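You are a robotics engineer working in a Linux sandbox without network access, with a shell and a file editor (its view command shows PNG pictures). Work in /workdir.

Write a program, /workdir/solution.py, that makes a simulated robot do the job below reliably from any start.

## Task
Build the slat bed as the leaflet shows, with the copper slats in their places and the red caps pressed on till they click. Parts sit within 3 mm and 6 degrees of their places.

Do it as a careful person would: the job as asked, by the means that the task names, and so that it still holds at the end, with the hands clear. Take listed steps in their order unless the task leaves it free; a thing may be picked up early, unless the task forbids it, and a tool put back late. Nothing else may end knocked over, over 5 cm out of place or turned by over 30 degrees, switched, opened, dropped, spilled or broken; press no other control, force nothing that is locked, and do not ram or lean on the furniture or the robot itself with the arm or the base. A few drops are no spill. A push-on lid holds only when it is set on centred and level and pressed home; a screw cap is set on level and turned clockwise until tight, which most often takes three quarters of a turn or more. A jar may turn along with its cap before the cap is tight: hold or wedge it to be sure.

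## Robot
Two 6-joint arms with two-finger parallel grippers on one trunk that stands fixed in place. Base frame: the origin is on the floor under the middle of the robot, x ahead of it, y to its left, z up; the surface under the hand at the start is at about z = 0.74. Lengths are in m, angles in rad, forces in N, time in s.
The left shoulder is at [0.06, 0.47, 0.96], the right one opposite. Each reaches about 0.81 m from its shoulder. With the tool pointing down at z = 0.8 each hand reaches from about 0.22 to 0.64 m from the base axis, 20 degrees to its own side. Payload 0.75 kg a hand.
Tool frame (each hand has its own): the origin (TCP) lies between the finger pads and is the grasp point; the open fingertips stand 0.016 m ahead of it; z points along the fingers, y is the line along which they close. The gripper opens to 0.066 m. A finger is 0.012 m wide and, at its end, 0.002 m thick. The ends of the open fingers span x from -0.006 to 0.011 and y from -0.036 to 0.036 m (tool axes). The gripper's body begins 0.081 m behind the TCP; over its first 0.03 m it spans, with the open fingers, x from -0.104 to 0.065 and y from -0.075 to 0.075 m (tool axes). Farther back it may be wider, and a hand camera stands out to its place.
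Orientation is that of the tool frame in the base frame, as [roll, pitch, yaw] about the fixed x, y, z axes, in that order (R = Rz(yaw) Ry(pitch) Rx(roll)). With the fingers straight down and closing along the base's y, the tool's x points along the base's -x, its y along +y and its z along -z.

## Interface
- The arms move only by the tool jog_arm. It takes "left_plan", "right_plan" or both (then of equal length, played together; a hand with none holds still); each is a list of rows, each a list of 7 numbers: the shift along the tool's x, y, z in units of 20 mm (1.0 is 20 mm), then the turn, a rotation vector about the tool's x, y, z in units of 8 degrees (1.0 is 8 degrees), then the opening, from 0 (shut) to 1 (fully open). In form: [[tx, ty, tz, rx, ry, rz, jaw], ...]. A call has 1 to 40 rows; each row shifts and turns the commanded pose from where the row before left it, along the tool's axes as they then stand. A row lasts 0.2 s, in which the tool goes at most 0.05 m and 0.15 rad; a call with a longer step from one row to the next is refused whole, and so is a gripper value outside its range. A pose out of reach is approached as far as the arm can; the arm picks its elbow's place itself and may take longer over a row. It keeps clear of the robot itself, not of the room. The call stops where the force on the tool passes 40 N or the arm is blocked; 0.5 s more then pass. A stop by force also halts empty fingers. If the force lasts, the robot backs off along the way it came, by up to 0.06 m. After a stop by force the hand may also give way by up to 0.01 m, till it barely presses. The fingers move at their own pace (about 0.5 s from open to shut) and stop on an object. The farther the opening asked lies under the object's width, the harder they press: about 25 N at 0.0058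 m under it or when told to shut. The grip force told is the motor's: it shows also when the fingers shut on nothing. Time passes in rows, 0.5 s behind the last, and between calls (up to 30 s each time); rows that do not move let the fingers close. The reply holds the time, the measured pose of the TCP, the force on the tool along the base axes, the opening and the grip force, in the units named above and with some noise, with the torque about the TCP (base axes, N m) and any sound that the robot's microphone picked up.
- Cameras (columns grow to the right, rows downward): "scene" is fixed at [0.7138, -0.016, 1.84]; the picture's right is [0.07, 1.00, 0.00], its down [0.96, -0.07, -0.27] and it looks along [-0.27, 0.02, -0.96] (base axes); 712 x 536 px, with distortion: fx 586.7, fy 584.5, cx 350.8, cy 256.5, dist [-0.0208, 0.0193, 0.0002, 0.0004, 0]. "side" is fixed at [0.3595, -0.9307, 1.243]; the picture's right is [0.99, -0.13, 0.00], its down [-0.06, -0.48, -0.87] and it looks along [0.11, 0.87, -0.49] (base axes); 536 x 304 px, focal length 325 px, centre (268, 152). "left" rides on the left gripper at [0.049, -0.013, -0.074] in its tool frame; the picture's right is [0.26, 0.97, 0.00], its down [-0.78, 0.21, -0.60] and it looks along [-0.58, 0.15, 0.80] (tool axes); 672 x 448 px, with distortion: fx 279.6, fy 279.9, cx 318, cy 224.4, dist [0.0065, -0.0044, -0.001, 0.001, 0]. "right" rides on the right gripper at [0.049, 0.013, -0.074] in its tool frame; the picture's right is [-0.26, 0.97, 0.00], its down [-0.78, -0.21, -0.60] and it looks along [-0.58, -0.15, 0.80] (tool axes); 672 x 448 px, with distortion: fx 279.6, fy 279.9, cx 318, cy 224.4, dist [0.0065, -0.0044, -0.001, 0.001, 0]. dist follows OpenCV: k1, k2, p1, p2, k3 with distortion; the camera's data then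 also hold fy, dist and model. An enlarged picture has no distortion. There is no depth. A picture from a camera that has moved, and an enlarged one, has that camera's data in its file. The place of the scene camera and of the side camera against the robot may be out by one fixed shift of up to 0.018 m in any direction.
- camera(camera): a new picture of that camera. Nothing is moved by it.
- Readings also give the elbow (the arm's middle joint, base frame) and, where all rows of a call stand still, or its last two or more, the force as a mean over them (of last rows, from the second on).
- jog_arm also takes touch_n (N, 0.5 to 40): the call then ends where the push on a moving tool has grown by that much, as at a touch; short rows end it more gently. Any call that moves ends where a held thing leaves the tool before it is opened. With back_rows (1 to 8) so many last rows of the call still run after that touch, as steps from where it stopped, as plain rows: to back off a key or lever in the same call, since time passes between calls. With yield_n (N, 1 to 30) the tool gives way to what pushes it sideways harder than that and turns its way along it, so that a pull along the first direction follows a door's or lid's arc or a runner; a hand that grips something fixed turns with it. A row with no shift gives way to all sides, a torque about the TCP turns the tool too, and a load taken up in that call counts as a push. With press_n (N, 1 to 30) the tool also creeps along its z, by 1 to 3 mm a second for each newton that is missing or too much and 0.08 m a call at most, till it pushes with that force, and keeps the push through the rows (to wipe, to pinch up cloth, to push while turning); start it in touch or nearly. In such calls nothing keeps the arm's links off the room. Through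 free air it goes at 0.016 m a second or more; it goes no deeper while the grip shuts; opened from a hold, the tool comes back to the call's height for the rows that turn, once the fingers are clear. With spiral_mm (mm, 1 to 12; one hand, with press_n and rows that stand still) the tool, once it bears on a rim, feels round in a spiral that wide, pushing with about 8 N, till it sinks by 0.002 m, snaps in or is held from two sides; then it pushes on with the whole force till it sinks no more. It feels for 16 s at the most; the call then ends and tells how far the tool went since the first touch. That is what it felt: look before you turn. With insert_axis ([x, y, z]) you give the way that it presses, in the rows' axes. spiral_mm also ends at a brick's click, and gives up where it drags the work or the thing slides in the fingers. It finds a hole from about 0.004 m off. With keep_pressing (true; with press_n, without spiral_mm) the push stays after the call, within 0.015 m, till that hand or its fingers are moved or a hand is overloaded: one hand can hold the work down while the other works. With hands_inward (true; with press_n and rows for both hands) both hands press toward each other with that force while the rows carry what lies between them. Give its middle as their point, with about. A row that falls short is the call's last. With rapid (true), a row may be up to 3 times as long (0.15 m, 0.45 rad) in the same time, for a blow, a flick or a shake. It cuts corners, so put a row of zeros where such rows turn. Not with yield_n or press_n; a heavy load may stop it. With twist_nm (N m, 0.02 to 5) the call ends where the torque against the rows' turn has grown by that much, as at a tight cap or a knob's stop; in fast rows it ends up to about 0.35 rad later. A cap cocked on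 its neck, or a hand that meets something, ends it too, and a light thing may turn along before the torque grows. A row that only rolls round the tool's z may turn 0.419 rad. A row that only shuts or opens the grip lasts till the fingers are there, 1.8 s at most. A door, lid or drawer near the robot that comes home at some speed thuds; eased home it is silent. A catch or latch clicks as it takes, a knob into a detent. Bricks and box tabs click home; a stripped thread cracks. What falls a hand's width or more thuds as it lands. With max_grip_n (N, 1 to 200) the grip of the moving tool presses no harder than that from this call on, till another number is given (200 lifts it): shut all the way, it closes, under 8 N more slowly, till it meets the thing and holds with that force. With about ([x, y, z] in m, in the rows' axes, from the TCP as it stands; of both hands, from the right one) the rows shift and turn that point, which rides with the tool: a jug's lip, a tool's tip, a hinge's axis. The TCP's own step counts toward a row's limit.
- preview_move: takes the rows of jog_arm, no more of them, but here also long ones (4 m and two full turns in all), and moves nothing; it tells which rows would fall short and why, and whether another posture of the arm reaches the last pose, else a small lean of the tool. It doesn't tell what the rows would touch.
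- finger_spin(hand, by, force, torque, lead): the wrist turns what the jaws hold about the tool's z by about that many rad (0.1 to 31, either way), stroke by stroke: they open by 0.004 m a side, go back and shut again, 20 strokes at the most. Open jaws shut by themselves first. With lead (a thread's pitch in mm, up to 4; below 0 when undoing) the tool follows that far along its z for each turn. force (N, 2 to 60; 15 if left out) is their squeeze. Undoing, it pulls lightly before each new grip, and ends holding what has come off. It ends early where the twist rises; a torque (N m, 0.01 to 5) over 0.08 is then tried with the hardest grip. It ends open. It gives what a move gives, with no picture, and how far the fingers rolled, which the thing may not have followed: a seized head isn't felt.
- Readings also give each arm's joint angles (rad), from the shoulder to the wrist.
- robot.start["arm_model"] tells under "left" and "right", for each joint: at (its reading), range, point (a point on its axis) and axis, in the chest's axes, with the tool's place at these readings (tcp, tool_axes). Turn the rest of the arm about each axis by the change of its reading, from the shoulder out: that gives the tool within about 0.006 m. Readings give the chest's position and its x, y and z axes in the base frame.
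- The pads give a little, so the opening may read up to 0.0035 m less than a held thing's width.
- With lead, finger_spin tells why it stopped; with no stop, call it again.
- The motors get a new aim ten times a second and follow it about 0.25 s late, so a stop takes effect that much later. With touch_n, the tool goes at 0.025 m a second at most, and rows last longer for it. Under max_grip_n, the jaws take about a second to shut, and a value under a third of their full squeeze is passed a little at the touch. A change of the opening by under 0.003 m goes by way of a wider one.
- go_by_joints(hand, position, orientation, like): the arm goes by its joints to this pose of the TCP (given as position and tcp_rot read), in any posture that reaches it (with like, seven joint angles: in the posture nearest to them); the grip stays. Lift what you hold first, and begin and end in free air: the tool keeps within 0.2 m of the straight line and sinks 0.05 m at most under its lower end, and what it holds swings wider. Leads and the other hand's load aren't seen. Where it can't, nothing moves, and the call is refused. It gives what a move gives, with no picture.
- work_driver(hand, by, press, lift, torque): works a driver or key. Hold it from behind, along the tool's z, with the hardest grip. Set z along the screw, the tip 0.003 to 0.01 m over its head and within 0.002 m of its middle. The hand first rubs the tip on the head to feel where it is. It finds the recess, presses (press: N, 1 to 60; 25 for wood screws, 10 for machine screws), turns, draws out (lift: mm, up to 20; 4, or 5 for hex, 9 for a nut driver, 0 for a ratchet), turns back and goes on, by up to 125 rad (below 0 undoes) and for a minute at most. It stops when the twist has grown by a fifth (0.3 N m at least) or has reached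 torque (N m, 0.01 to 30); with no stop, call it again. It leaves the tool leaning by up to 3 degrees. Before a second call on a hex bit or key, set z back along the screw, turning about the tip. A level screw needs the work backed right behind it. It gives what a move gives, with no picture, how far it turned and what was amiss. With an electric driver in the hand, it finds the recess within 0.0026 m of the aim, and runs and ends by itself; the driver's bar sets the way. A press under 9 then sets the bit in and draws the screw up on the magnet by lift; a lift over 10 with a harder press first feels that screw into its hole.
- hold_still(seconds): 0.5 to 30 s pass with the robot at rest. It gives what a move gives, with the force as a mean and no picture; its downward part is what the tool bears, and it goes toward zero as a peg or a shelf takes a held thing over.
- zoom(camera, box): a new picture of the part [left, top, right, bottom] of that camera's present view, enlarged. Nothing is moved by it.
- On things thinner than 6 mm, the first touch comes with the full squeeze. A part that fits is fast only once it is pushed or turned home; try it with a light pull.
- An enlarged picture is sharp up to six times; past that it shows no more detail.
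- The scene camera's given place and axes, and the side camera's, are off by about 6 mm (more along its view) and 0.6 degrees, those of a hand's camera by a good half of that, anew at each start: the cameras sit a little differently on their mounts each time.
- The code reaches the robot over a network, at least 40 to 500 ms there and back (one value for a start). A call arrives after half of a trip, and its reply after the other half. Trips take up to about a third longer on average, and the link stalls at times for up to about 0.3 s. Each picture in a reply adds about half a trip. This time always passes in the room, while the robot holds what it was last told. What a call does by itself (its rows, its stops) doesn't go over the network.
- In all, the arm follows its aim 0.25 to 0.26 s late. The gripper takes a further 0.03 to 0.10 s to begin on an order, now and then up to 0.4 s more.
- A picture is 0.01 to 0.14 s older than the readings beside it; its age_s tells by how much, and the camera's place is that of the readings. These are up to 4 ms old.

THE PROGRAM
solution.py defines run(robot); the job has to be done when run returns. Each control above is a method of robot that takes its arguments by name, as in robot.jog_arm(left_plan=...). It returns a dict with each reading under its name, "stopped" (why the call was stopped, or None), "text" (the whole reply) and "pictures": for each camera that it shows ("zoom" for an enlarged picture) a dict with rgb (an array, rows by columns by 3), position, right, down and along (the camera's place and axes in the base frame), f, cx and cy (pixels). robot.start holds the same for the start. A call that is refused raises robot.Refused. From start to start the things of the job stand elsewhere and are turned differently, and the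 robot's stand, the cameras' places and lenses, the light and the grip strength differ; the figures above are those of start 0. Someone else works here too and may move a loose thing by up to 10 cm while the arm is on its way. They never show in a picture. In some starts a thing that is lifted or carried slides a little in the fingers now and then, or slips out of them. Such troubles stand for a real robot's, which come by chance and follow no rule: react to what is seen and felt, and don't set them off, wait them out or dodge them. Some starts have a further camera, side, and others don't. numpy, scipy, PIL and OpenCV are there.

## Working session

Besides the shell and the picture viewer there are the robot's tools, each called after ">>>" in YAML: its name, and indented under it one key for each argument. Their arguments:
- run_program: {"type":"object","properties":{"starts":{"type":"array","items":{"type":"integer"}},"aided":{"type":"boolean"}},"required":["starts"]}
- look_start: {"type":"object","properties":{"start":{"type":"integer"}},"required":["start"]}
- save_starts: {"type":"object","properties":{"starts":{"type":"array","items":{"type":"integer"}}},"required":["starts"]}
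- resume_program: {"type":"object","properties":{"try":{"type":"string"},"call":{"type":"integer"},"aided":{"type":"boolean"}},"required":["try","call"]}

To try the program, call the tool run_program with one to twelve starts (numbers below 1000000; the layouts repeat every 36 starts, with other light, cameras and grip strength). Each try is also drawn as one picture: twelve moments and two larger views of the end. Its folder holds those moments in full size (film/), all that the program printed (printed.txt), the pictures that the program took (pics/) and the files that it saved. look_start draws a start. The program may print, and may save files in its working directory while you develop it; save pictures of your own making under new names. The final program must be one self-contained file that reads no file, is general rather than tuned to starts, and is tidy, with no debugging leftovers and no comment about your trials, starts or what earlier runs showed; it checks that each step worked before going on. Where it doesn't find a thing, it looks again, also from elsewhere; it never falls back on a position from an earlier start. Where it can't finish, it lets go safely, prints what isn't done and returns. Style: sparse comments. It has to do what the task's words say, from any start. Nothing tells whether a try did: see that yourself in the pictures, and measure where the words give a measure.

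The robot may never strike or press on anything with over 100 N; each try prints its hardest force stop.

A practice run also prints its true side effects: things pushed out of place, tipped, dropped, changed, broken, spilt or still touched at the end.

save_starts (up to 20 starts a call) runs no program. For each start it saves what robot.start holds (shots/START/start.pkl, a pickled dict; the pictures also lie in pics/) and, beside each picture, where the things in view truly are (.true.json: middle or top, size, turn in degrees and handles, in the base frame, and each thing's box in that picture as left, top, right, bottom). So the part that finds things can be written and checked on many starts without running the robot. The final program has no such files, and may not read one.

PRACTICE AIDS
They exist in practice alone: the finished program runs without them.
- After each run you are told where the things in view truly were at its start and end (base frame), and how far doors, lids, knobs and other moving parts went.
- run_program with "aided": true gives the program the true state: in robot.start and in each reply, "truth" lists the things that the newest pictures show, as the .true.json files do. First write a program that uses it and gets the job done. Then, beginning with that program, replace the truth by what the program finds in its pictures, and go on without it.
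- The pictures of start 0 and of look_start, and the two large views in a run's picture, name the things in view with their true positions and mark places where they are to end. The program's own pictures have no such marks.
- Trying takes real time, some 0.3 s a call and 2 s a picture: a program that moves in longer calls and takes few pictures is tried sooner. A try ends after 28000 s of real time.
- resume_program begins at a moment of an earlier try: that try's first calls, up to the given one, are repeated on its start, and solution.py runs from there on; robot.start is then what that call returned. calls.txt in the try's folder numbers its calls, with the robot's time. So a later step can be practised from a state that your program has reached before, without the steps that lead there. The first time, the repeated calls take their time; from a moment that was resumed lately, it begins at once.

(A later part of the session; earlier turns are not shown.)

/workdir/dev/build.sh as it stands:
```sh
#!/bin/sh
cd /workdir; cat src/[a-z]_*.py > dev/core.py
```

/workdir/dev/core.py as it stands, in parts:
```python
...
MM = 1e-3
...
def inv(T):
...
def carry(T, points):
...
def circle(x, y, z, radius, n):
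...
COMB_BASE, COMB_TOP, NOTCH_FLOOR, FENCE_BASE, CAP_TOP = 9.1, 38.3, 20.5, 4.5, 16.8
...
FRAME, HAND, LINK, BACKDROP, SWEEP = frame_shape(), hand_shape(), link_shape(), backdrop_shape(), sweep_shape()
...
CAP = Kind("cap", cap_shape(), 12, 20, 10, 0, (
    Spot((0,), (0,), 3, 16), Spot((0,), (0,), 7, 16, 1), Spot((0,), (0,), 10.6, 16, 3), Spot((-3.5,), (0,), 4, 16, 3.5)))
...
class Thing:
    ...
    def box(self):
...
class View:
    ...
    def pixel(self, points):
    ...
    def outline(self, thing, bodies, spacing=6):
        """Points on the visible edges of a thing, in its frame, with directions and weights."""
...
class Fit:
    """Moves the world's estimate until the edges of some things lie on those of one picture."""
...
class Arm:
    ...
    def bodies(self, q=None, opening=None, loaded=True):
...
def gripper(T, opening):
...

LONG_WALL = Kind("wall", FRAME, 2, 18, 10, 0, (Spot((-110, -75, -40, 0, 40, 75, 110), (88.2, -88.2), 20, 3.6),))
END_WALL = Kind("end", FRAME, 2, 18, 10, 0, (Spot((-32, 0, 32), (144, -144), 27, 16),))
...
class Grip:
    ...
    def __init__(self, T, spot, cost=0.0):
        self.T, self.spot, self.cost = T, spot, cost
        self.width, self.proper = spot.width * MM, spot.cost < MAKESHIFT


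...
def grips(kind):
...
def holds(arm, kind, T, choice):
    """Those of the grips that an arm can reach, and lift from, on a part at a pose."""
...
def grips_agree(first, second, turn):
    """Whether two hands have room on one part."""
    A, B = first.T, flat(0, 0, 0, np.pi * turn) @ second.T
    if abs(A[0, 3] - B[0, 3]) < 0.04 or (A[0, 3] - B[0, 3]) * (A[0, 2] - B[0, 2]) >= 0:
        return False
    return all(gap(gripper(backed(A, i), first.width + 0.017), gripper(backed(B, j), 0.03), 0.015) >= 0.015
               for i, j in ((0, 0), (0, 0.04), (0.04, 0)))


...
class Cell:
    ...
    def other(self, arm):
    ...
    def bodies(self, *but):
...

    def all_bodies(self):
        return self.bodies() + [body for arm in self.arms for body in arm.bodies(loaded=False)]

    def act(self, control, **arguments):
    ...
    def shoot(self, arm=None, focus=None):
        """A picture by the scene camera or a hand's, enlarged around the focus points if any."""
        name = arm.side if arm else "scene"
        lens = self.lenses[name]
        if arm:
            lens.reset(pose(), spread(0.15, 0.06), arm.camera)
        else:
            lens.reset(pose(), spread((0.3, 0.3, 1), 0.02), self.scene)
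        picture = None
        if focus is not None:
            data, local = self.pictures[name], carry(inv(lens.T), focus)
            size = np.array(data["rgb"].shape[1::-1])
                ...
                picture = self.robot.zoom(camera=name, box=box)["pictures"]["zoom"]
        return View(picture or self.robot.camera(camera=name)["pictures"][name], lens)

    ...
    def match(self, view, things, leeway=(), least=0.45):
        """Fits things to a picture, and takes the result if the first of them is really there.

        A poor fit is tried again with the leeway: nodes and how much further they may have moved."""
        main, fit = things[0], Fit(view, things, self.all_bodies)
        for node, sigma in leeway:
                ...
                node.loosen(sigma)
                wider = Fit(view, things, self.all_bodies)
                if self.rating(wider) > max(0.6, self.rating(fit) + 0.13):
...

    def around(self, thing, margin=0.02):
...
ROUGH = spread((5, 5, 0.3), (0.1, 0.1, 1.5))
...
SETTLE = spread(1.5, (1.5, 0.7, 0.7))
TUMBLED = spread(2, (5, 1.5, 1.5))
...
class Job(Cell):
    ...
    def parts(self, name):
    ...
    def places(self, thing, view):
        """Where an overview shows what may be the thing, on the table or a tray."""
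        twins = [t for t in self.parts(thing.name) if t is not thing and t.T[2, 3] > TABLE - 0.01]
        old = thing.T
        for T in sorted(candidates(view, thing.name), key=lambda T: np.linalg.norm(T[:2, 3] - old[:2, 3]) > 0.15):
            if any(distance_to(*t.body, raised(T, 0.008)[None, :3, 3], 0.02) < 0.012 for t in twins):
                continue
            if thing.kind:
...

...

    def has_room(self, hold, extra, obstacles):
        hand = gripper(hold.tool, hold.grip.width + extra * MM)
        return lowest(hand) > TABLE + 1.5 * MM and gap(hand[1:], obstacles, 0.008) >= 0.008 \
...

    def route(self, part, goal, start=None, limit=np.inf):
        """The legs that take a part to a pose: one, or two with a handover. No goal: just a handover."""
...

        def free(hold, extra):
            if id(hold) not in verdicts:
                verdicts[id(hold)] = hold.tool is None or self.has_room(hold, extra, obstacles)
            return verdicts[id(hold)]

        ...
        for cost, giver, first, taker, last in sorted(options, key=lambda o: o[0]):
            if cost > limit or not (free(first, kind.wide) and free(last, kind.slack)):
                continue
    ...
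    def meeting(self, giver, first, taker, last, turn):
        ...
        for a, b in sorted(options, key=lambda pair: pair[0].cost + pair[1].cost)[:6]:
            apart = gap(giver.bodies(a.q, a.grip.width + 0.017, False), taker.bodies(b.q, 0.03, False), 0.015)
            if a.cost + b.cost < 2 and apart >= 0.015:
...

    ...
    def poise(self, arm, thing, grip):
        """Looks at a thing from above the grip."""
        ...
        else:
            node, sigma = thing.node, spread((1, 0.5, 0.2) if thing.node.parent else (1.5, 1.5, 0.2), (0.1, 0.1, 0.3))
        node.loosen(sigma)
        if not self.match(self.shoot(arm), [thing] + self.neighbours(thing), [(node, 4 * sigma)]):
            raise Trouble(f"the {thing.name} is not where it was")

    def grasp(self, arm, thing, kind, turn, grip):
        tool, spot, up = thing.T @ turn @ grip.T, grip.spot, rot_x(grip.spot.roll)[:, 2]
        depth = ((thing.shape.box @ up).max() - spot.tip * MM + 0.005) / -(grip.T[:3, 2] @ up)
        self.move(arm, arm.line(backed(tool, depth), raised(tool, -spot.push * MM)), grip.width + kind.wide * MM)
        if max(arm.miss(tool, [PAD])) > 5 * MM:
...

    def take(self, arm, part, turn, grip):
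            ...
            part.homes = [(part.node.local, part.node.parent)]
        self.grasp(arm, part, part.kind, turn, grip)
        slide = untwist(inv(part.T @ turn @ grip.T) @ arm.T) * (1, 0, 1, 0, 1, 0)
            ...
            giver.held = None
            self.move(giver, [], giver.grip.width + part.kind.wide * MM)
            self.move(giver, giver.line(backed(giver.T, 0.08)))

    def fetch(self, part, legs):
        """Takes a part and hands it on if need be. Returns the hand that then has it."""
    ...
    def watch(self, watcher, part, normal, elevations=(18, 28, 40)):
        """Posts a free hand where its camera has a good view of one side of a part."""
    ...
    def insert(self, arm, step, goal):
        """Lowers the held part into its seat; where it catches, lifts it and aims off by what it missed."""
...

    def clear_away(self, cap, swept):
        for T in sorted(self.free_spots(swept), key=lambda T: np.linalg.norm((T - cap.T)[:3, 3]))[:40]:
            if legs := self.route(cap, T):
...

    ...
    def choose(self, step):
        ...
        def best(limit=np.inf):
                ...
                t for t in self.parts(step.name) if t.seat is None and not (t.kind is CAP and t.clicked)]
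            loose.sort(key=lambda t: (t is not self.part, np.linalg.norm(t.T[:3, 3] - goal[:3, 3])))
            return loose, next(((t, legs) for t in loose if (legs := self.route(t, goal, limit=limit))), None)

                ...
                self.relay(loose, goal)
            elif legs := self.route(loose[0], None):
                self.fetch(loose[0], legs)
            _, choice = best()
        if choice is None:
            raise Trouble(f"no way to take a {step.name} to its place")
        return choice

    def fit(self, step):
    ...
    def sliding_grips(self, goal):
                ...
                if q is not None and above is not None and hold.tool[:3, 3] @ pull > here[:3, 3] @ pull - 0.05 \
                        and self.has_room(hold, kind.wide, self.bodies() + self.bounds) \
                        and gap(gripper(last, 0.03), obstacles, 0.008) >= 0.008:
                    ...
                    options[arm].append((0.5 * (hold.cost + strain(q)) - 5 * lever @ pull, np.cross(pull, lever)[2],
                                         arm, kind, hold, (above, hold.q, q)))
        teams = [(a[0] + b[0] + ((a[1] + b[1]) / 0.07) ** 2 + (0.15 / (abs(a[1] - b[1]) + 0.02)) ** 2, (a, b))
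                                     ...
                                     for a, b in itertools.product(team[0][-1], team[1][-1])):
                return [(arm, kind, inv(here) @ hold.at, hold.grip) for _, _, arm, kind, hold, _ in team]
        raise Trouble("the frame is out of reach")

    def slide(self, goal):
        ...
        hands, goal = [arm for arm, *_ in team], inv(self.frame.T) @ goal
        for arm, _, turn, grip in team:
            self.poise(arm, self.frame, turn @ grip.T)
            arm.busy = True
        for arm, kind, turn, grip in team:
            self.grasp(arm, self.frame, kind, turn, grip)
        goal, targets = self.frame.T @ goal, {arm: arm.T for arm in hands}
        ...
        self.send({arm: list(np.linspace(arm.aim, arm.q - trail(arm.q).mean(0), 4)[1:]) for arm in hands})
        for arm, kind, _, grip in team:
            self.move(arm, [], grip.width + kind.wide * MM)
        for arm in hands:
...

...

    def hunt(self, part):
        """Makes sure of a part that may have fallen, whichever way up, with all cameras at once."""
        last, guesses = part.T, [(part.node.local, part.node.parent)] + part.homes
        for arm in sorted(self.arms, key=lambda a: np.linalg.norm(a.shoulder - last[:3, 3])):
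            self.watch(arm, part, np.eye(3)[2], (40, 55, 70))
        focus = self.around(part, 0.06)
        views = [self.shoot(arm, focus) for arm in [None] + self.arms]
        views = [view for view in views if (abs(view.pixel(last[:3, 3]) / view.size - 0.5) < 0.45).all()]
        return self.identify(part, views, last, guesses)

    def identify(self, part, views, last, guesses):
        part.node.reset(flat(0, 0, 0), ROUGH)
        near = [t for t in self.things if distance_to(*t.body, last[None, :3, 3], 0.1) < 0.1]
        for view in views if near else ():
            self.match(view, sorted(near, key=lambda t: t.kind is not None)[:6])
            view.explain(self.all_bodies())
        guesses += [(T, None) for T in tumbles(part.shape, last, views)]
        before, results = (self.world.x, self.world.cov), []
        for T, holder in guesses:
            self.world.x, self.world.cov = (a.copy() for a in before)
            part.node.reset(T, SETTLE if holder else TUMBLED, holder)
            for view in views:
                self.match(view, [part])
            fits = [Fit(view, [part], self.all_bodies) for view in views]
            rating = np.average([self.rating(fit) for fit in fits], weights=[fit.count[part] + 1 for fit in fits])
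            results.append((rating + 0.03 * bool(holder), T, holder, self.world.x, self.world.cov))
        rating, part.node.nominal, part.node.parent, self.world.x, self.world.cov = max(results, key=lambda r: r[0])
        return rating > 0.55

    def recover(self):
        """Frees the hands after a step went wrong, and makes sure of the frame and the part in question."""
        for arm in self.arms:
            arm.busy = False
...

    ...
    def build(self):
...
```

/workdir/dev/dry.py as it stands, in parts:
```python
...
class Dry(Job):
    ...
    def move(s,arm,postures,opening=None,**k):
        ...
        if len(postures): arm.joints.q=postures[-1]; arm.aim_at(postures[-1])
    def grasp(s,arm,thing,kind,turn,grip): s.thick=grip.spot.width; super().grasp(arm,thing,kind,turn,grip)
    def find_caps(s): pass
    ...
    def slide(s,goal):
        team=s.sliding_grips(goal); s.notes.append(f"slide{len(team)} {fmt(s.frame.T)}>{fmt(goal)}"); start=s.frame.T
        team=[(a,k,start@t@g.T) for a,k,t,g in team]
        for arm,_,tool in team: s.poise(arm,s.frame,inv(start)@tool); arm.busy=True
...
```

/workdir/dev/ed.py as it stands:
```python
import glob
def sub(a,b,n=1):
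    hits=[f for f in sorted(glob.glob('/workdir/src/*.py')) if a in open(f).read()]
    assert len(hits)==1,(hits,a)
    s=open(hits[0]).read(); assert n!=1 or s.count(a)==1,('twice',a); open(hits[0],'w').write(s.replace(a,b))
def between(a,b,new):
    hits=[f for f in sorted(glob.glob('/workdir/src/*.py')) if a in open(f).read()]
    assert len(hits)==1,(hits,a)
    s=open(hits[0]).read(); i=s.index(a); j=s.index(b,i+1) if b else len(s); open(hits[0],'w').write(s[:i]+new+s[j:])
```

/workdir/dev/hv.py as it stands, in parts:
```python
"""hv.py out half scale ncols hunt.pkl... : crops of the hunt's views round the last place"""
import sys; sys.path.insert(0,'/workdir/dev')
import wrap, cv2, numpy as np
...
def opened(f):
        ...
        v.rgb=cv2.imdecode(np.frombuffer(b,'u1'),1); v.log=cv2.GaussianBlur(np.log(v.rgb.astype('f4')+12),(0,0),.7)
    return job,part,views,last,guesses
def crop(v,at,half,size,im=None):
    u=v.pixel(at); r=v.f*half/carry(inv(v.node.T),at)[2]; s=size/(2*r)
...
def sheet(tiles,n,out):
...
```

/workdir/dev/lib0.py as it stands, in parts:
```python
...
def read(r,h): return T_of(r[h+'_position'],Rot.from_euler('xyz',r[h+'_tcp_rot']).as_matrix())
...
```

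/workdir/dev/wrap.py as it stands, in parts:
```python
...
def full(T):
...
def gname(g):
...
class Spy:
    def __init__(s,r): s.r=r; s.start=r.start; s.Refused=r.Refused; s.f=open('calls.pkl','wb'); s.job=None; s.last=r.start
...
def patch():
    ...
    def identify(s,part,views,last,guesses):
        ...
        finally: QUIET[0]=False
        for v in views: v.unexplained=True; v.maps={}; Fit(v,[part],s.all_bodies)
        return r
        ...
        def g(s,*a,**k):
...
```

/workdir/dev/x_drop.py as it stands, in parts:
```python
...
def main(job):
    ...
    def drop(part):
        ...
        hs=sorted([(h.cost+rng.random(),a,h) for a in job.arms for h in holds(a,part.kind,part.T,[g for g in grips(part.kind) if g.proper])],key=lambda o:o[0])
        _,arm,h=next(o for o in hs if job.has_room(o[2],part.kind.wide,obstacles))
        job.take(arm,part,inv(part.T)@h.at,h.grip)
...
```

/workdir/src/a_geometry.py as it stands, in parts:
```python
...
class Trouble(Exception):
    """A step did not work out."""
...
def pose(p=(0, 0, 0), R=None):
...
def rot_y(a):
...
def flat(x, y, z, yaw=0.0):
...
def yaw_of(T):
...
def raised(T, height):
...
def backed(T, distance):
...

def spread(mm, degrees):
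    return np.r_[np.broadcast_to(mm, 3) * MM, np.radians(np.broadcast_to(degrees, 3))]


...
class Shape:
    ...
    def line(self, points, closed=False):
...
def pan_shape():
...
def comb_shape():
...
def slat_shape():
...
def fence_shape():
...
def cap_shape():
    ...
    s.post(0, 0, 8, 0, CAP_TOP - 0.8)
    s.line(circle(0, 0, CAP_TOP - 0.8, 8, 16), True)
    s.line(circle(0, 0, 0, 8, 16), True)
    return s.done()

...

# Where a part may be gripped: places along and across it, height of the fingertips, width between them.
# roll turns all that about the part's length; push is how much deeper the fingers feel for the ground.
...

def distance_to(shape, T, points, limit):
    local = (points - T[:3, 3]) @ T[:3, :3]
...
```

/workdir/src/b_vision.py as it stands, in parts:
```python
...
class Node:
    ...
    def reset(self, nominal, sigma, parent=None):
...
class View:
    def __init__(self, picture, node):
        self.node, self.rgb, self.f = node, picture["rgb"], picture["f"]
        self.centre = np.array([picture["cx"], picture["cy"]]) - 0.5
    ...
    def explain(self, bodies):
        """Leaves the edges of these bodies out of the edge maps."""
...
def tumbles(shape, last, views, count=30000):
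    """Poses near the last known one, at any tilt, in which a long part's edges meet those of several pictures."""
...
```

View /tmp/a.png

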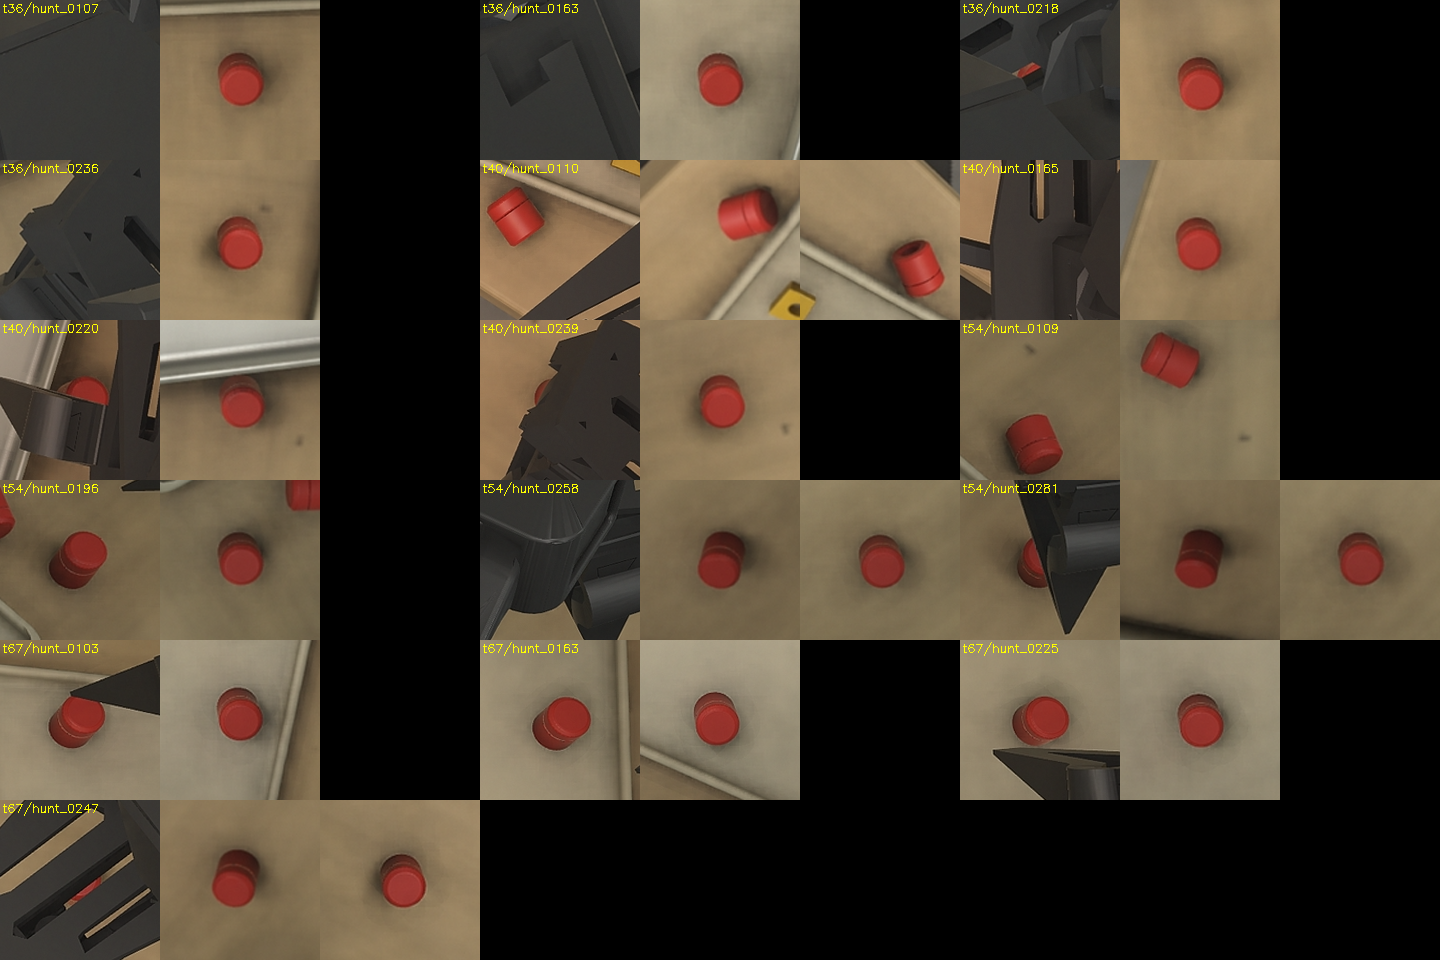

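```bash
cd /workdir; cat > dev/hid.py <<'EOF'
"""hid.py out half size ncols hunt.pkl... : runs identify again and draws the result"""
import sys,time; sys.path.insert(0,'/workdir/dev')
from hv import *; import core
half,size,n=float(sys.argv[2]),int(sys.argv[3]),int(sys.argv[4]); tiles=[]
for f in sys.argv[5:]:
    job,part,views,last,guesses=opened(f)
    for v in views: v.__dict__.setdefault('arms',None)
    guesses=[g[:2] for g in guesses]
    core.DEBUG=[]; t=time.time(); ok=job.identify(part,views,last,guesses)
    print(f[13:-4],part.name,ok,wrap.full(part.T),part.node.parent is not None,'%.0fs'%(time.time()-t),' '.join('%.2f'%r for r in core.DEBUG))
    ts=[]
    for v in views:
        at=carry(part.T if ok else last,part.shape.box.mean(0)); im,u0,s=crop(v,at,half,size)
        pts=v.outline(part,job.all_bodies(v) if 'view' in job.all_bodies.__code__.co_varnames else job.all_bodies(),3)[0]
        for u in v.pixel(carry(part.T,pts)): cv2.circle(im,tuple(np.round(((u-u0)*s+size/2)*16).astype(int).tolist()),9,(0,255,0),-1,cv2.LINE_AA,4)
        ts.append(im)
    cv2.putText(ts[0],f[13:-4],(2,12),0,.4,(0,255,255)); tiles+=(ts+[np.zeros_like(ts[0])]*3)[:3]
sheet(tiles,n,sys.argv[1])
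EOF
cat > dev/dbg.sh <<'EOF'
#!/bin/sh
# build with a probe of identify's ratings (dev/core.py only)
cd /workdir; sh dev/build.sh; sed -i 's/^\( *\)\(rating, part.node.nominal, part.node.parent\)/\1globals().setdefault("DEBUG", []).extend(r[0] for r in results)\n\1\2/' dev/core.py
EOF
sh dev/dbg.sh; R=runs/024_start; python dev/hid.py /tmp/a.png 0.115 330 6 ${R}36/hunt_00[0-7]*.pkl $(ls ${R}36/hunt_*.pkl | sed -n '4p;8p') $(ls ${R}40/hunt_*.pkl | sed -n '4p;8p')  $(ls ${R}67/hunt_*.pkl | sed -n '5p')
```

```text
t36/hunt_0066 steel slat True (461.0 227.7 761.0 | ypr -179.8 -0.1 -0.2) False 4s 0.55 0.56 0.90 0.89 0.90 0.85 0.90 0.90 0.90 0.89 0.44 0.39
t36/hunt_0125 steel slat True (475.3 342.2 756.9 | ypr -0.4 0.1 46.6) False 2s 0.33 0.46 0.73 0.57 0.57 0.72 0.74 0.63 0.76 0.65 0.71 0.79
t36/hunt_0200 pan True (516.9 -415.2 745.5 | ypr 1.2 1.3 0.9) False 2s 0.69 0.20 0.67 0.68 0.57 0.66 0.57 0.66 0.67 0.61 0.62
t40/hunt_0129 steel slat True (559.6 383.7 758.5 | ypr -19.1 -0.3 35.6) False 2s 0.38 0.37 0.63 0.67 0.68 0.65 0.60 0.68 0.56 0.61 0.68 0.64
t40/hunt_0202 pan True (659.2 -366.2 749.0 | ypr 11.4 0.5 -4.7) False 3s 0.76 0.20 0.75 0.77 0.77 0.77 0.72 0.70 0.77 0.75 0.72 0.77
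t67/hunt_0145 fence True (499.6 -562.0 749.9 | ypr -0.0 -0.1 0.0) False 3s 0.88 0.20 0.87 0.79 0.86 0.87 0.87 0.87 0.84 0.84 0.78 0.87
```

View /tmp/a.png

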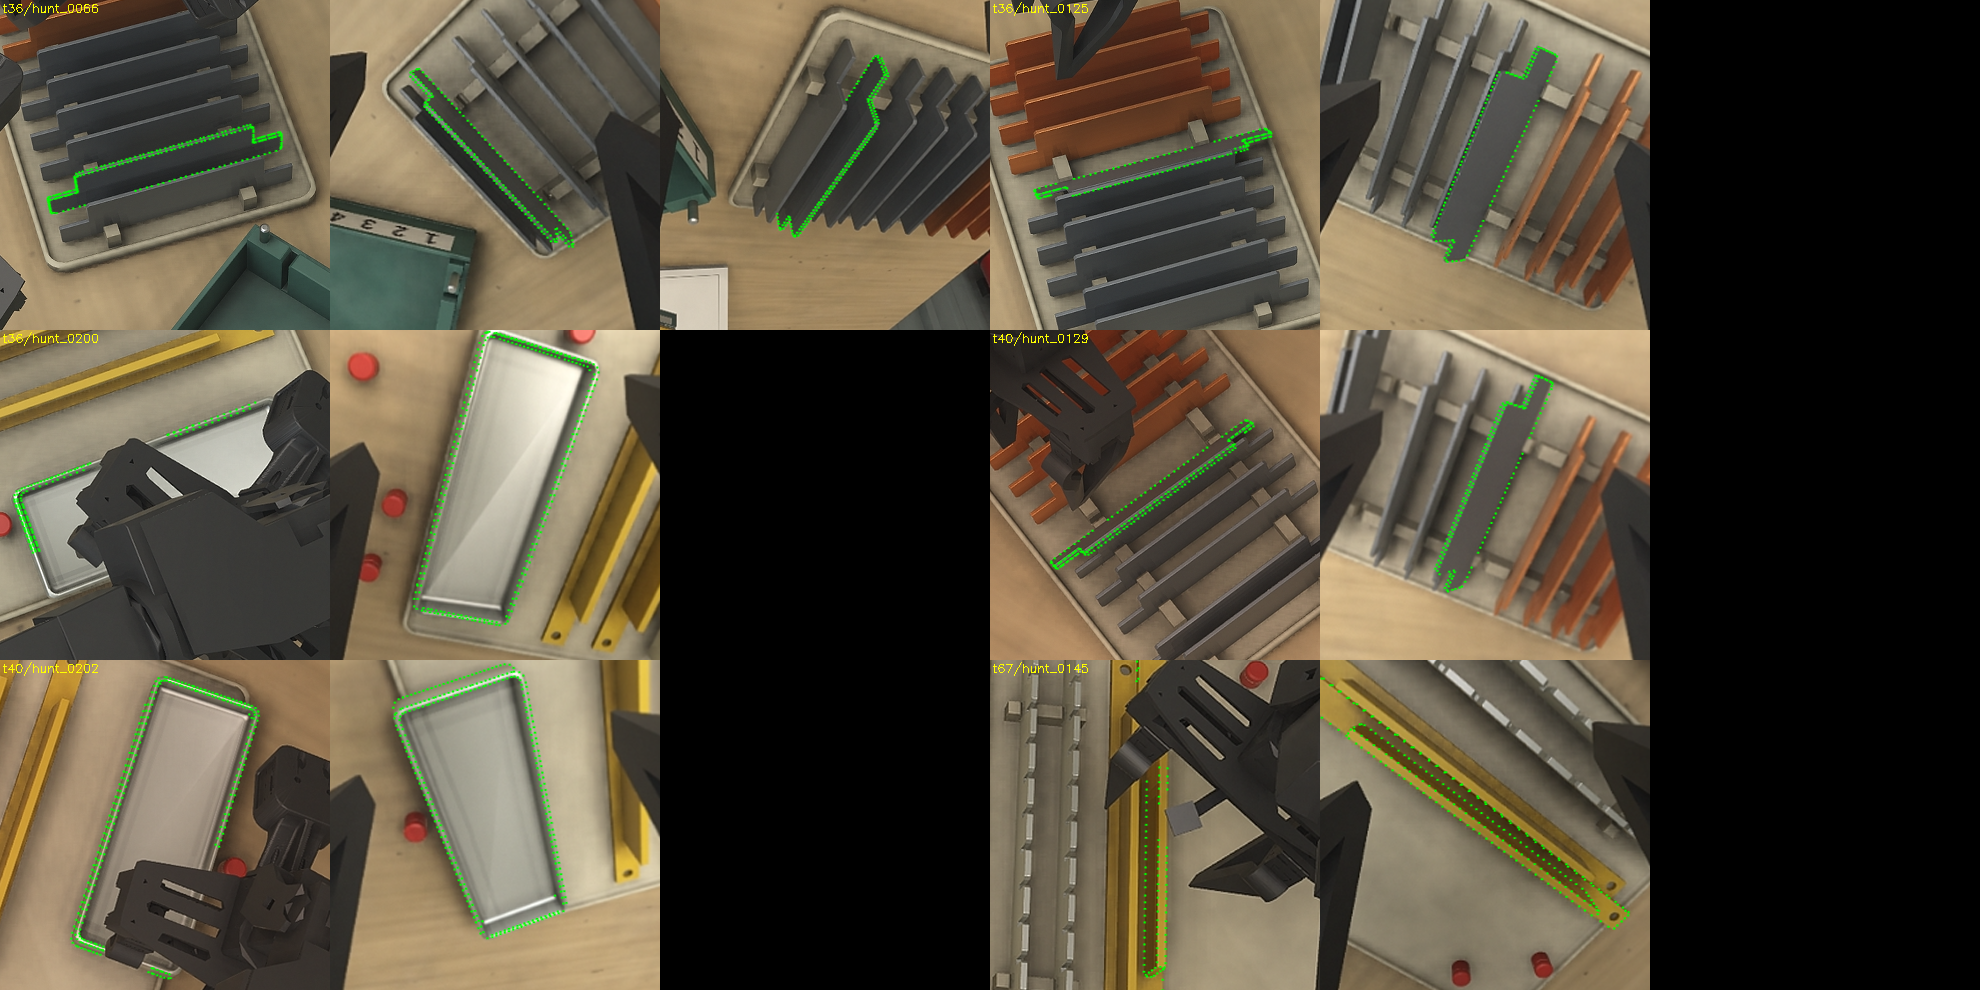

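```bash
cd /workdir; cat > /tmp/e4.py <<'EOF'
from ed import *
sub('''    def __init__(self, picture, node):
        self.node, self.rgb, self.f = node, picture["rgb"], picture["f"]''', '''    def __init__(self, picture, node, arms=None):
        self.node, self.arms, self.rgb, self.f = node, arms, picture["rgb"], picture["f"]''')
sub('''    def all_bodies(self):
        return self.bodies() + [body for arm in self.arms for body in arm.bodies(loaded=False)]
''', '''    def arm_bodies(self):
        return [body for arm in self.arms for body in arm.bodies(loaded=False)]

    def fit_to(self, view, things):
        return Fit(view, things, lambda: self.bodies() + (view.arms or self.arm_bodies()))
''')
sub('["pictures"][name], lens)', '["pictures"][name], lens,\n                    None if arm else self.arm_bodies())')
sub("things[0], Fit(view, things, self.all_bodies)", "things[0], self.fit_to(view, things)")
sub("wider = Fit(view, things, self.all_bodies)", "wider = self.fit_to(view, things)")
sub('''    s.line(circle(0, 0, CAP_TOP - 0.8, 8, 16), True)
    s.line(circle(0, 0, 0, 8, 16), True)
''', '''    for z, radius in ((CAP_TOP - 0.8, 8), (0, 8), (0, 3.7)):
        s.line(circle(0, 0, z, radius, 16), True)
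''')
between("    def hunt(self", "    def recover(", '''    def hunt(self, part):
        """Makes sure of a part that may have fallen, whichever way up, with all cameras at once."""
        last, guesses = part.T, [(part.node.local, part.node.parent)] + part.homes
        focus = self.around(part, 0.06)
        views = [self.shoot(focus=focus)]
        for arm in sorted(self.arms, key=lambda a: np.linalg.norm(a.shoulder - last[:3, 3])):
            self.watch(arm, part, np.eye(3)[2], (40, 55, 70))
        views += [self.shoot(arm, focus) for arm in self.arms]
        views = [view for view in views if (abs(view.pixel(last[:3, 3]) / view.size - 0.5) < 0.45).all()]
        return self.identify(part, views, last, guesses)

    def identify(self, part, views, last, guesses):
        part.node.reset(flat(0, 0, 0), ROUGH)
        near = [t for t in self.things if distance_to(*t.body, last[None, :3, 3], 0.1) < 0.1]
        for view in views:
            if near:
                self.match(view, sorted(near, key=lambda t: t.kind is not None)[:6])
            view.explain(self.bodies() + (view.arms or self.arm_bodies()))
        guesses += [(T, None) for T in tumbles(part.shape, last, views)]
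        before, results = (self.world.x, self.world.cov), []
        for T, holder in guesses:
            self.world.x, self.world.cov = (a.copy() for a in before)
            part.node.reset(T, SETTLE if holder else TUMBLED, holder)
            for view in views:
                self.match(view, [part])
            fits = [self.fit_to(view, [part]) for view in views]
            rating = np.average([self.rating(fit) for fit in fits], weights=[fit.count[part] + 1 for fit in fits])
            results.append((rating + 0.03 * bool(holder), T, holder, self.world.x, self.world.cov))
        rating, part.node.nominal, part.node.parent, self.world.x, self.world.cov = max(results, key=lambda r: r[0])
        return rating > 0.55

''')
EOF
PYTHONPATH=dev python /tmp/e4.py; sh dev/dbg.sh; sed -i 's/Fit(v,\[part\],s.all_bodies)/s.fit_to(v,[part])/' dev/wrap.py; sed -i "s/job.all_bodies(v) if 'view' in job.all_bodies.__code__.co_varnames else job.all_bodies()/job.bodies()+(v.arms or job.arm_bodies())/" dev/hid.py
cat > /tmp/t1.py <<'EOF'
import sys,glob,time; sys.path.insert(0,'/workdir/dev')
from hv import *
for f in sorted(glob.glob('runs/024_*/hunt_*.pkl')):
    job,part,views,last,guesses=opened(f)
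    if part.kind is CAP: continue
    for v in views: v.arms=None
    ok=job.identify(part,views,last,guesses)
    if part.node.parent: continue
    t=time.time(); obstacles=job.bodies(part)+job.bounds
    hs=sorted([(h.cost,a,h) for a in job.arms for h in holds(a,part.kind,part.T,grips(part.kind)) if job.has_room(h,part.kind.wide,obstacles)],key=lambda o:o[0])
    r=job.route(part,None)
    print(f[13:-4],part.name,wrap.full(part.T),len(hs),[(a.side[0],wrap.gname(h.grip),round(c,1)) for c,a,h in hs[:3]],r and [wrap.gname(l.end.grip) for l in r],'%.0fs'%(time.time()-t))
EOF
python /tmp/t1.py
```

```text
t36/hunt_0066 steel slat (461.0 227.7 761.0 | ypr -179.8 -0.1 -0.2) 136 [('l', 'x0 l0 t18', np.float64(0.0)), ('l', 'x0 l-10 t18', np.float64(0.0)), ('l', 'x0 l10 t18', np.float64(0.0))] ['x27 l-20 t18', 'x-27 l42 t18'] 1s
t36/hunt_0125 steel slat (475.3 342.2 756.9 | ypr -0.4 0.1 46.6) 0 [] None 0s
t36/hunt_0143 fence (484.0 -328.1 746.1 | ypr 0.4 1.0 0.4) 71 [('r', 'x0 l0 t15', np.float64(0.0)), ('r', 'x0 l-10 t15', np.float64(0.0)), ('r', 'x0 l10 t15', np.float64(0.0))] ['x25 l-20 t15', 'x-25 l42 t15'] 0s
t36/hunt_0200 pan (516.9 -415.2 745.5 | ypr 1.2 1.3 0.9) 62 [('r', 'x0 l0 t4', np.float64(0.0)), ('r', 'x0 l0 t4', np.float64(0.0)), ('r', 'x0 l-10 t4', np.float64(0.0))] ['x20 l-20 t4', 'x20 l-30 t4'] 0s
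t40/hunt_0062 steel slat (519.3 280.8 760.8 | ypr -18.8 -0.1 -0.2) 18 [('l', 'x0 l0 t31', np.float64(4.0)), ('l', 'x0 l-10 t31', np.float64(4.0)), ('l', 'x0 l10 t31', np.float64(4.0))] ['x40 l-10 t31', 'x40 l-30 t18'] 0s
t40/hunt_0129 steel slat (559.6 383.7 758.5 | ypr -19.1 -0.3 35.6) 0 [] None 0s
t40/hunt_0147 fence (591.4 -281.2 746.5 | ypr -168.9 -0.3 -0.4) 30 [('r', 'x0 l0 t15', np.float64(0.0)), ('r', 'x0 l10 t15', np.float64(0.0)), ('r', 'x0 l20 t15', np.float64(0.2))] ['x25 l-20 t15', 'x-25 l42 t15'] 0s
t40/hunt_0184 copper slat (607.3 467.2 761.2 | ypr -18.8 0.2 -0.2) 89 [('l', 'x0 l0 t18', np.float64(0.0)), ('l', 'x0 l10 t18', np.float64(0.0)), ('l', 'x-14 l0 t18', np.float64(0.1))] ['x40 l-20 t18', 'x27 l-30 t18'] 0s
t40/hunt_0202 pan (659.2 -366.2 749.0 | ypr 11.4 0.5 -4.7) 35 [('r', 'x0 l10 t4', np.float64(0.1)), ('r', 'x0 l20 t4', np.float64(0.2)), ('r', 'x-20 l10 t4', np.float64(0.3))] ['x-20 l20 t4', 'x-20 l42 t4'] 0s
t54/hunt_0178 fence (435.6 -428.4 745.3 | ypr 0.5 -0.1 0.1) 26 [('r', 'x0 l0 t15', np.float64(0.0)), ('r', 'x0 l-10 t15', np.float64(0.0)), ('r', 'x0 l-20 t15', np.float64(0.2))] ['x25 l-30 t15', 'x25 l-30 t15'] 0s
t54/hunt_0217 copper slat (429.2 305.4 760.9 | ypr -6.1 0.0 0.1) 56 [('l', 'x0 l0 t31', np.float64(4.0)), ('l', 'x0 l-10 t31', np.float64(4.0)), ('l', 'x0 l10 t31', np.float64(4.0))] ['x0 l-30 t31', 'x40 l-30 t18'] 0s
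t54/hunt_0236 pan (487.9 -502.8 744.7 | ypr 0.6 0.2 0.4) 38 [('r', 'x0 l0 t4', np.float64(0.0)), ('r', 'x0 l0 t4', np.float64(0.0)), ('r', 'x0 l-10 t4', np.float64(0.0))] ['x20 l-20 t4', 'x20 l-30 t4'] 0s
t67/hunt_0126 steel slat (472.0 75.9 760.5 | ypr -2.4 0.1 -0.0) 117 [('l', 'x0 l0 t18', np.float64(0.0)), ('l', 'x0 l0 t18', np.float64(0.0)), ('l', 'x0 l10 t18', np.float64(0.0))] ['x14 l-30 t18', 'x27 l-30 t18'] 0s
t67/hunt_0145 fence (499.6 -562.0 749.9 | ypr -0.0 -0.1 0.0) 0 [] None 0s
t67/hunt_0207 pan (387.3 -771.6 739.8 | ypr -2.1 0.2 1.5) 187 [('r', 'x0 l0 t4', np.float64(0.0)), ('r', 'x0 l0 t4', np.float64(0.0)), ('r', 'x0 l0 t4', np.float64(0.0))] ['x20 l-30 t4', 'x20 l-20 t4'] 0s
```

```bash
cd /workdir; cat > /tmp/e5.py <<'EOF'
from ed import *
between("# Where a part may be gripped", "def distance_to(", '''# Where a part may be gripped: places along and across it, height of the fingertips, width between them and
# how much wider they open. roll turns all that about the part's length; push: how far they feel for the ground.
Spot = namedtuple("Spot", "offsets walls tip width wide cost roll push", defaults=(0, 0, 0))
# turns: symmetry; slack: opening added to let it go; weight in N
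Kind = namedtuple("Kind", "name shape turns slack weight spots")
MAKESHIFT = 4                   # spots that cost this much serve only to pick up a fallen part


def fallen_spots(thickness, height, tip):
    """A pinch at the very top, for a part that stands close to another, and grips for one that lies flat."""
    return (Spot((-26, 0, 26), (0,), height - 8.5, thickness, 6, MAKESHIFT),
            *(Spot((-26, 0, 26), (e * height / 2,), tip, height, 14, MAKESHIFT, e * np.pi / 2, 5.5) for e in (1, -1)))


PAN = Kind("pan", pan_shape(), 2, 10, 1.3, (Spot((-40, -20, 0, 20, 40), (35.8, -35.8), 4.5, 2.7, 18),))
COMB = Kind("comb", comb_shape(), 2, 7, 3.2, (
    Spot((-52, -26, 0, 26, 52), (0,), 16, 4, 16), *fallen_spots(4, COMB_TOP, 0.5)))
SLAT = Kind("slat", slat_shape(), 2, 7, 1.2, (
    Spot((-40, -27, -14, 0, 14, 27, 40), (0,), 18, 2.6, 13), *fallen_spots(2.6, 39.6, 1.2)))
FENCE = Kind("fence", fence_shape(), 2, 6, 1.7, (
    Spot((-50, -25, 0, 25, 50), (0,), 15, 5.6, 18), *fallen_spots(5.6, 35.3, 1.5)))
CAP = Kind("cap", cap_shape(), 12, 10, 0, (
    *(Spot((0,), (0,), tip, 16, 20, cost) for tip, cost in ((3, 0), (7, 1), (10.6, 3))),
    Spot((-3.5,), (0,), 4, 16, 20, 3.5)))
LONG_WALL = Kind("wall", FRAME, 2, 10, 0, (Spot((-110, -75, -40, 0, 40, 75, 110), (88.2, -88.2), 20, 3.6, 18),))
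END_WALL = Kind("end", FRAME, 2, 10, 0, (Spot((-32, 0, 32), (144, -144), 27, 16, 18),))
SLAT_END = Kind("slat", SLAT.shape, 2, 7, 0, tuple(Spot((77, 81), (0,), tip, 2.6, 6, tip / 6) for tip in (3, 6, 9)))


''')
between('LONG_WALL = Kind("wall", FRAME, 2, 18', "LEANS = ", "")
sub("self.width, self.proper = spot.width * MM, spot.cost < MAKESHIFT", "self.width, self.wide = spot.width * MM, (spot.width + spot.wide) * MM\n        self.proper = spot.cost < MAKESHIFT")
sub("gripper(backed(A, i), first.width + 0.017)", "gripper(backed(A, i), first.wide)")
sub("giver.bodies(a.q, a.grip.width + 0.017, False)", "giver.bodies(a.q, a.grip.wide, False)")
sub('''    def has_room(self, hold, extra, obstacles):
        hand = gripper(hold.tool, hold.grip.width + extra * MM)''', '''    def has_room(self, hold, opening, obstacles):
        hand = gripper(hold.tool, opening)''')
sub('''        def free(hold, extra):''', '''        def free(hold, opening):''')
sub("self.has_room(hold, extra, obstacles)", "self.has_room(hold, opening, obstacles)")
sub("(free(first, kind.wide) and free(last, kind.slack))", "(free(first, first.grip.wide) and free(last, last.grip.width + kind.slack * MM))")
sub("def grasp(self, arm, thing, kind, turn, grip):", "def grasp(self, arm, thing, turn, grip):")
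sub("raised(tool, -spot.push * MM)), grip.width + kind.wide * MM)", "raised(tool, -spot.push * MM)), grip.wide)")
sub("self.grasp(arm, part, part.kind, turn, grip)", "self.grasp(arm, part, turn, grip)")
sub("giver.grip.width + part.kind.wide * MM)", "giver.grip.wide)")
sub("self.has_room(hold, kind.wide,", "self.has_room(hold, hold.grip.wide,")
sub("arm, kind, hold, (above, hold.q, q)))", "arm, hold, (above, hold.q, q)))")
sub("return [(arm, kind, inv(here) @ hold.at, hold.grip) for _, _, arm, kind, hold, _ in team]", "return [(arm, inv(here) @ hold.at, hold.grip) for _, _, arm, hold, _ in team]")
sub("        for arm, _, turn, grip in team:\n", "        for arm, turn, grip in team:\n")
sub('''        for arm, kind, turn, grip in team:
            self.grasp(arm, self.frame, kind, turn, grip)''', '''        for arm, turn, grip in team:
            self.grasp(arm, self.frame, turn, grip)''')
sub('''        for arm, kind, _, grip in team:
            self.move(arm, [], grip.width + kind.wide * MM)''', '''        for arm, _, grip in team:
            self.move(arm, [], grip.wide)''')

sub('''        else:
            node, sigma = thing.node, spread((1, 0.5, 0.2) if thing.node.parent else (1.5, 1.5, 0.2), (0.1, 0.1, 0.3))
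''', '''        else:
            axes, level = abs(thing.T[:3, :3].T), (1, 0.5, 0.2) if thing.node.parent else axes @ (1.5, 1.5, 0.2)
''' .replace("            axes, level = abs(thing.T[:3, :3].T), (1, 0.5, 0.2) if thing.node.parent else axes @ (1.5, 1.5, 0.2)\n",
 "            upright = abs(thing.T[2, :3])\n            shift = (1, 0.5, 0.2) if thing.node.parent else 1.5 - 1.3 * upright\n            node, sigma = thing.node, spread(shift, 0.1 + 0.2 * upright)\n"))

sub('''            if any(distance_to(*t.body, raised(T, 0.008)[None, :3, 3], 0.02) < 0.012 for t in twins):
                continue''', '''            ray = (raised(T, 0.012)[:3, 3] - eye) / (T[2, 3] + 0.012 - eye[2])
            if any(distance_to(*t.body, (eye + ray * (t.T[2, 3] + 0.01 - eye[2]))[None], 0.02) < 0.01 for t in twins):
                continue''')
sub("        old = thing.T\n        for T in sorted(candidates", "        old, eye = thing.T, view.node.T[:3, 3]\n        for T in sorted(candidates")

sub('''    def clear_away(self''', '''    def stand_up(self, slat):
        """Pinches the end of a slat that leans on its neighbour, which brings it upright over its foot."""
        foot = flat(*slat.T[:3, 3], yaw_of(slat.T))
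        aside = 0.01 * (slat.T[:3, 2] @ foot[:3, 1]) * foot[:3, 1]
        play, obstacles = 2 * np.linalg.norm(aside), self.bodies() + self.bounds
        options = [(arm, hold) for arm in self.arms for hold in holds(arm, SLAT_END, pose(aside) @ foot, grips(SLAT_END))
                   if self.has_room(hold, hold.grip.wide + play, obstacles)]
        if not options:
            raise Trouble("a fallen slat is out of reach")
        arm, hold = min(options, key=lambda o: o[1].cost)
        grip = inv(slat.T) @ hold.tool
        self.poise(arm, slat, grip)
        tool = slat.T @ grip
        self.move(arm, arm.line(backed(tool, 0.045), tool), hold.grip.wide + play)
        for share in (0.5, 1):
            self.move(arm, arm.line(pose(-share * aside) @ tool), hold.grip.wide + (1 - share) * play)
        self.move(arm, [], 0)
        self.move(arm, [], hold.grip.wide)
        slat.node.reset(foot, SETTLE)
        self.part = slat
        self.recover()

    def clear_away(self''')
sub('''            elif legs := self.route(loose[0], None):
                self.fetch(loose[0], legs)
''', '''            elif legs := self.route(loose[0], None):
                self.fetch(loose[0], legs)
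            elif leaning := [slat for slat in self.parts("slat") if 0.3 < slat.T[2, 2] < 0.97]:
                self.stand_up(leaning[0])
''')

between("    def hunt(self", "    def recover(", '''    def hunt(self, part):
        """Makes sure of a part that may have fallen, whichever way up, with all cameras at once."""
        guesses = [(part.node.local, part.node.parent)] + part.homes
        if part.kind is CAP:
            part.node.reset(min(self.places(part, self.shoot()), key=nearness(part.T), default=part.T), ROUGH)
        last, focus = part.T, self.around(part, 0.06)
        views = [self.shoot(focus=focus)]
        for arm in sorted(self.arms, key=lambda a: np.linalg.norm(a.shoulder - last[:3, 3])):
            self.watch(arm, part, np.eye(3)[2], (40, 55, 70))
        views += [self.shoot(arm, focus) for arm in self.arms]
        views = [view for view in views if (abs(view.pixel(last[:3, 3]) / view.size - 0.5) < 0.45).all()]
        return self.identify(part, views, last, guesses)

    def identify(self, part, views, last, guesses):
        """Fits the guesses, and what a search adds to them, to all views, and keeps the best."""
        guesses = [(T, SETTLE if holder else TUMBLED, holder) for T, holder in guesses]
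        part.node.reset(flat(0, 0, 0), ROUGH)
        near = [t for t in self.things if distance_to(*t.body, last[None, :3, 3], 0.1) < 0.1]
        for view in views if near else []:
            self.match(view, sorted(near, key=lambda t: t.kind is not None)[:6])
        if part.kind is CAP:
            spot = min((T for view in views for T in self.places(part, view)), key=nearness(last), default=last)
            lying = pose((-CAP_TOP / 2 * MM, 0, 0.008), rot_y(np.pi / 2))
            guesses = [guess for guess in guesses if guess[2]] + [(spot, spread((4, 4, 1), 0.1), None)]
            guesses += [(spot @ flat(0, 0, 0, yaw) @ lying, spread((1, 4, 4), (8, 0.1, 0)), None)
                        for yaw in np.radians(range(0, 360, 24))]
        else:
            for view in views:
                view.explain(self.bodies() + (view.arms or self.arm_bodies()))
            guesses += [(T, TUMBLED, None) for T in tumbles(part.shape, last, views)]
        before, results = (self.world.x, self.world.cov), []
        for T, sigma, holder in guesses:
            self.world.x, self.world.cov = (a.copy() for a in before)
            part.node.reset(T, sigma, holder)
            for view in views:
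                self.match(view, [part], least=0.3)
            fits = [self.fit_to(view, [part]) for view in views]
            rating = np.average([self.rating(fit) for fit in fits], weights=[fit.count[part] + 1 for fit in fits])
            results.append((rating + 0.03 * bool(holder), T, holder, self.world.x, self.world.cov))
        rating, part.node.nominal, part.node.parent, self.world.x, self.world.cov = max(results, key=lambda r: r[0])
        return rating > part.shape.usual - 0.12

''')
sub('''def spread(mm, degrees):''', '''def nearness(T):
    return lambda other: np.linalg.norm(other[:3, 3] - T[:3, 3])


def spread(mm, degrees):''')
sub("key=lambda T: np.linalg.norm((T - cap.T)[:3, 3]))[:40]", "key=nearness(cap.T))[:40]")
sub("loose.sort(key=lambda t: (t is not self.part, np.linalg.norm(t.T[:3, 3] - goal[:3, 3])))", "loose.sort(key=lambda t: (t is not self.part, nearness(goal)(t.T)))")
EOF
PYTHONPATH=dev python /tmp/e5.py; sh dev/dbg.sh; sed -i 's/def grasp(s,arm,thing,kind,turn,grip): s.thick=grip.spot.width; super().grasp(arm,thing,kind,turn,grip)/def grasp(s,arm,thing,turn,grip): s.thick=grip.spot.width; super().grasp(arm,thing,turn,grip)/; s/team=\[(a,k,start@t@g.T) for a,k,t,g in team\]/team=[(a,0,start@t@g.T) for a,t,g in team]/' dev/dry.py; sed -i 's/job.has_room(o\[2\],part.kind.wide,obstacles)/job.has_room(o[2],o[2].grip.wide,obstacles)/' dev/x_drop.py
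python - <<'EOF'
s=open('/workdir/dev/hv.py').read()
s=s.replace("    return job,part,views,last,guesses\n","    for v in views: v.__dict__.setdefault('arms',None)\n    return job,part,views,last,guesses\n")
open('/workdir/dev/hv.py','w').write(s)
EOF
python dev/hid.py /tmp/a.png 0.016 160 9 $(cat /tmp/caps.txt)
```

```text
t36/hunt_0107 cap True (542.9 -481.6 739.4 | ypr 0.7 0.0 -0.0) False 1s 0.81 0.53 0.47 0.52 0.46 0.49 0.44 0.36 0.46 0.50 0.49 0.50 0.46 0.51 0.44 0.39
t36/hunt_0163 cap True (401.2 -397.4 745.0 | ypr 0.8 0.0 -0.0) False 1s 0.78 0.47 0.48 0.45 0.40 0.41 0.47 0.40 0.43 0.47 0.48 0.51 0.46 0.45 0.44 0.45
t36/hunt_0218 cap True (470.4 -518.5 739.5 | ypr 0.7 -0.0 -0.0) False 1s 0.82 0.56 0.47 0.53 0.45 0.46 0.42 0.43 0.48 0.46 0.52 0.41 0.50 0.40 0.44 0.42
t36/hunt_0236 cap True (599.8 -487.8 739.6 | ypr 0.5 -0.0 0.0) False 1s 0.85 0.50 0.50 0.52 0.48 0.43 0.52 0.42 0.46 0.50 0.47 0.48 0.47 0.45 0.53 0.50
t40/hunt_0110 cap True (391.4 -244.4 747.6 | ypr -116.9 90.0 176.1) False 1s 0.44 0.30 0.34 0.67 0.65 0.43 0.49 0.48 0.35 0.35 0.53 0.60 0.40 0.40 0.46 0.39
t40/hunt_0165 cap True (389.3 -369.2 739.5 | ypr 11.1 0.0 -0.0) False 1s 0.83 0.53 0.50 0.52 0.38 0.49 0.47 0.37 0.49 0.49 0.52 0.53 0.39 0.48 0.45 0.43
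t40/hunt_0220 cap True (662.0 -419.3 740.0 | ypr 11.1 -0.0 -0.0) False 1s 0.60 0.41 0.40 0.51 0.41 0.18 0.18 0.26 0.42 0.42 0.59 0.45 0.42 0.42 0.37 0.31
t40/hunt_0239 cap True (471.0 -492.8 739.6 | ypr 11.1 -0.0 -0.0) False 1s 0.83 0.49 0.46 0.47 0.48 0.48 0.36 0.35 0.47 0.45 0.45 0.45 0.51 0.49 0.43 0.48
t54/hunt_0109 cap True (329.5 -590.3 747.4 | ypr 147.9 90.0 -3.7) False 1s 0.33 0.31 0.27 0.32 0.41 0.41 0.43 0.61 0.59 0.36 0.24 0.37 0.37 0.32 0.55 0.54
t54/hunt_0196 cap True (284.7 -594.9 739.8 | ypr 0.1 -0.0 -0.0) False 1s 0.84 0.53 0.51 0.43 0.39 0.48 0.48 0.34 0.51 0.51 0.38 0.39 0.47 0.47 0.41 0.30
t54/hunt_0258 cap True (312.6 -152.6 739.6 | ypr 0.6 -0.0 -0.0) False 1s 0.81 0.41 0.44 0.42 0.46 0.48 0.49 0.45 0.30 0.46 0.46 0.46 0.43 0.52 0.51 0.35
t54/hunt_0281 cap True (316.2 -228.6 739.5 | ypr 0.6 -0.0 -0.0) False 1s 0.79 0.47 0.36 0.43 0.59 0.55 0.35 0.36 0.37 0.38 0.12 0.40 0.33 0.41 0.37 0.35
t67/hunt_0103 cap True (629.0 -637.5 744.5 | ypr -0.2 -0.0 -0.0) False 1s 0.80 0.44 0.45 0.62 0.60 0.39 0.41 0.48 0.48 0.32 0.59 0.59 0.39 0.48 0.46 0.44
t67/hunt_0163 cap True (559.5 -689.5 745.0 | ypr -150.2 0.0 0.0) False 1s 0.85 0.61 0.60 0.39 0.42 0.49 0.50 0.45 0.39 0.58 0.40 0.39 0.52 0.53 0.40 0.42
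t67/hunt_0225 cap True (364.5 -641.9 744.7 | ypr -0.1 0.0 -0.0) False 1s 0.78 0.44 0.53 0.44 0.44 0.26 0.49 0.45 0.46 0.27 0.50 0.52 0.48 0.52 0.45 0.48
t67/hunt_0247 cap True (316.4 -215.4 739.5 | ypr -0.1 0.0 -0.0) False 1s 0.84 0.46 0.50 0.47 0.44 0.52 0.49 0.46 0.45 0.49 0.45 0.43 0.47 0.54 0.44 0.40
```

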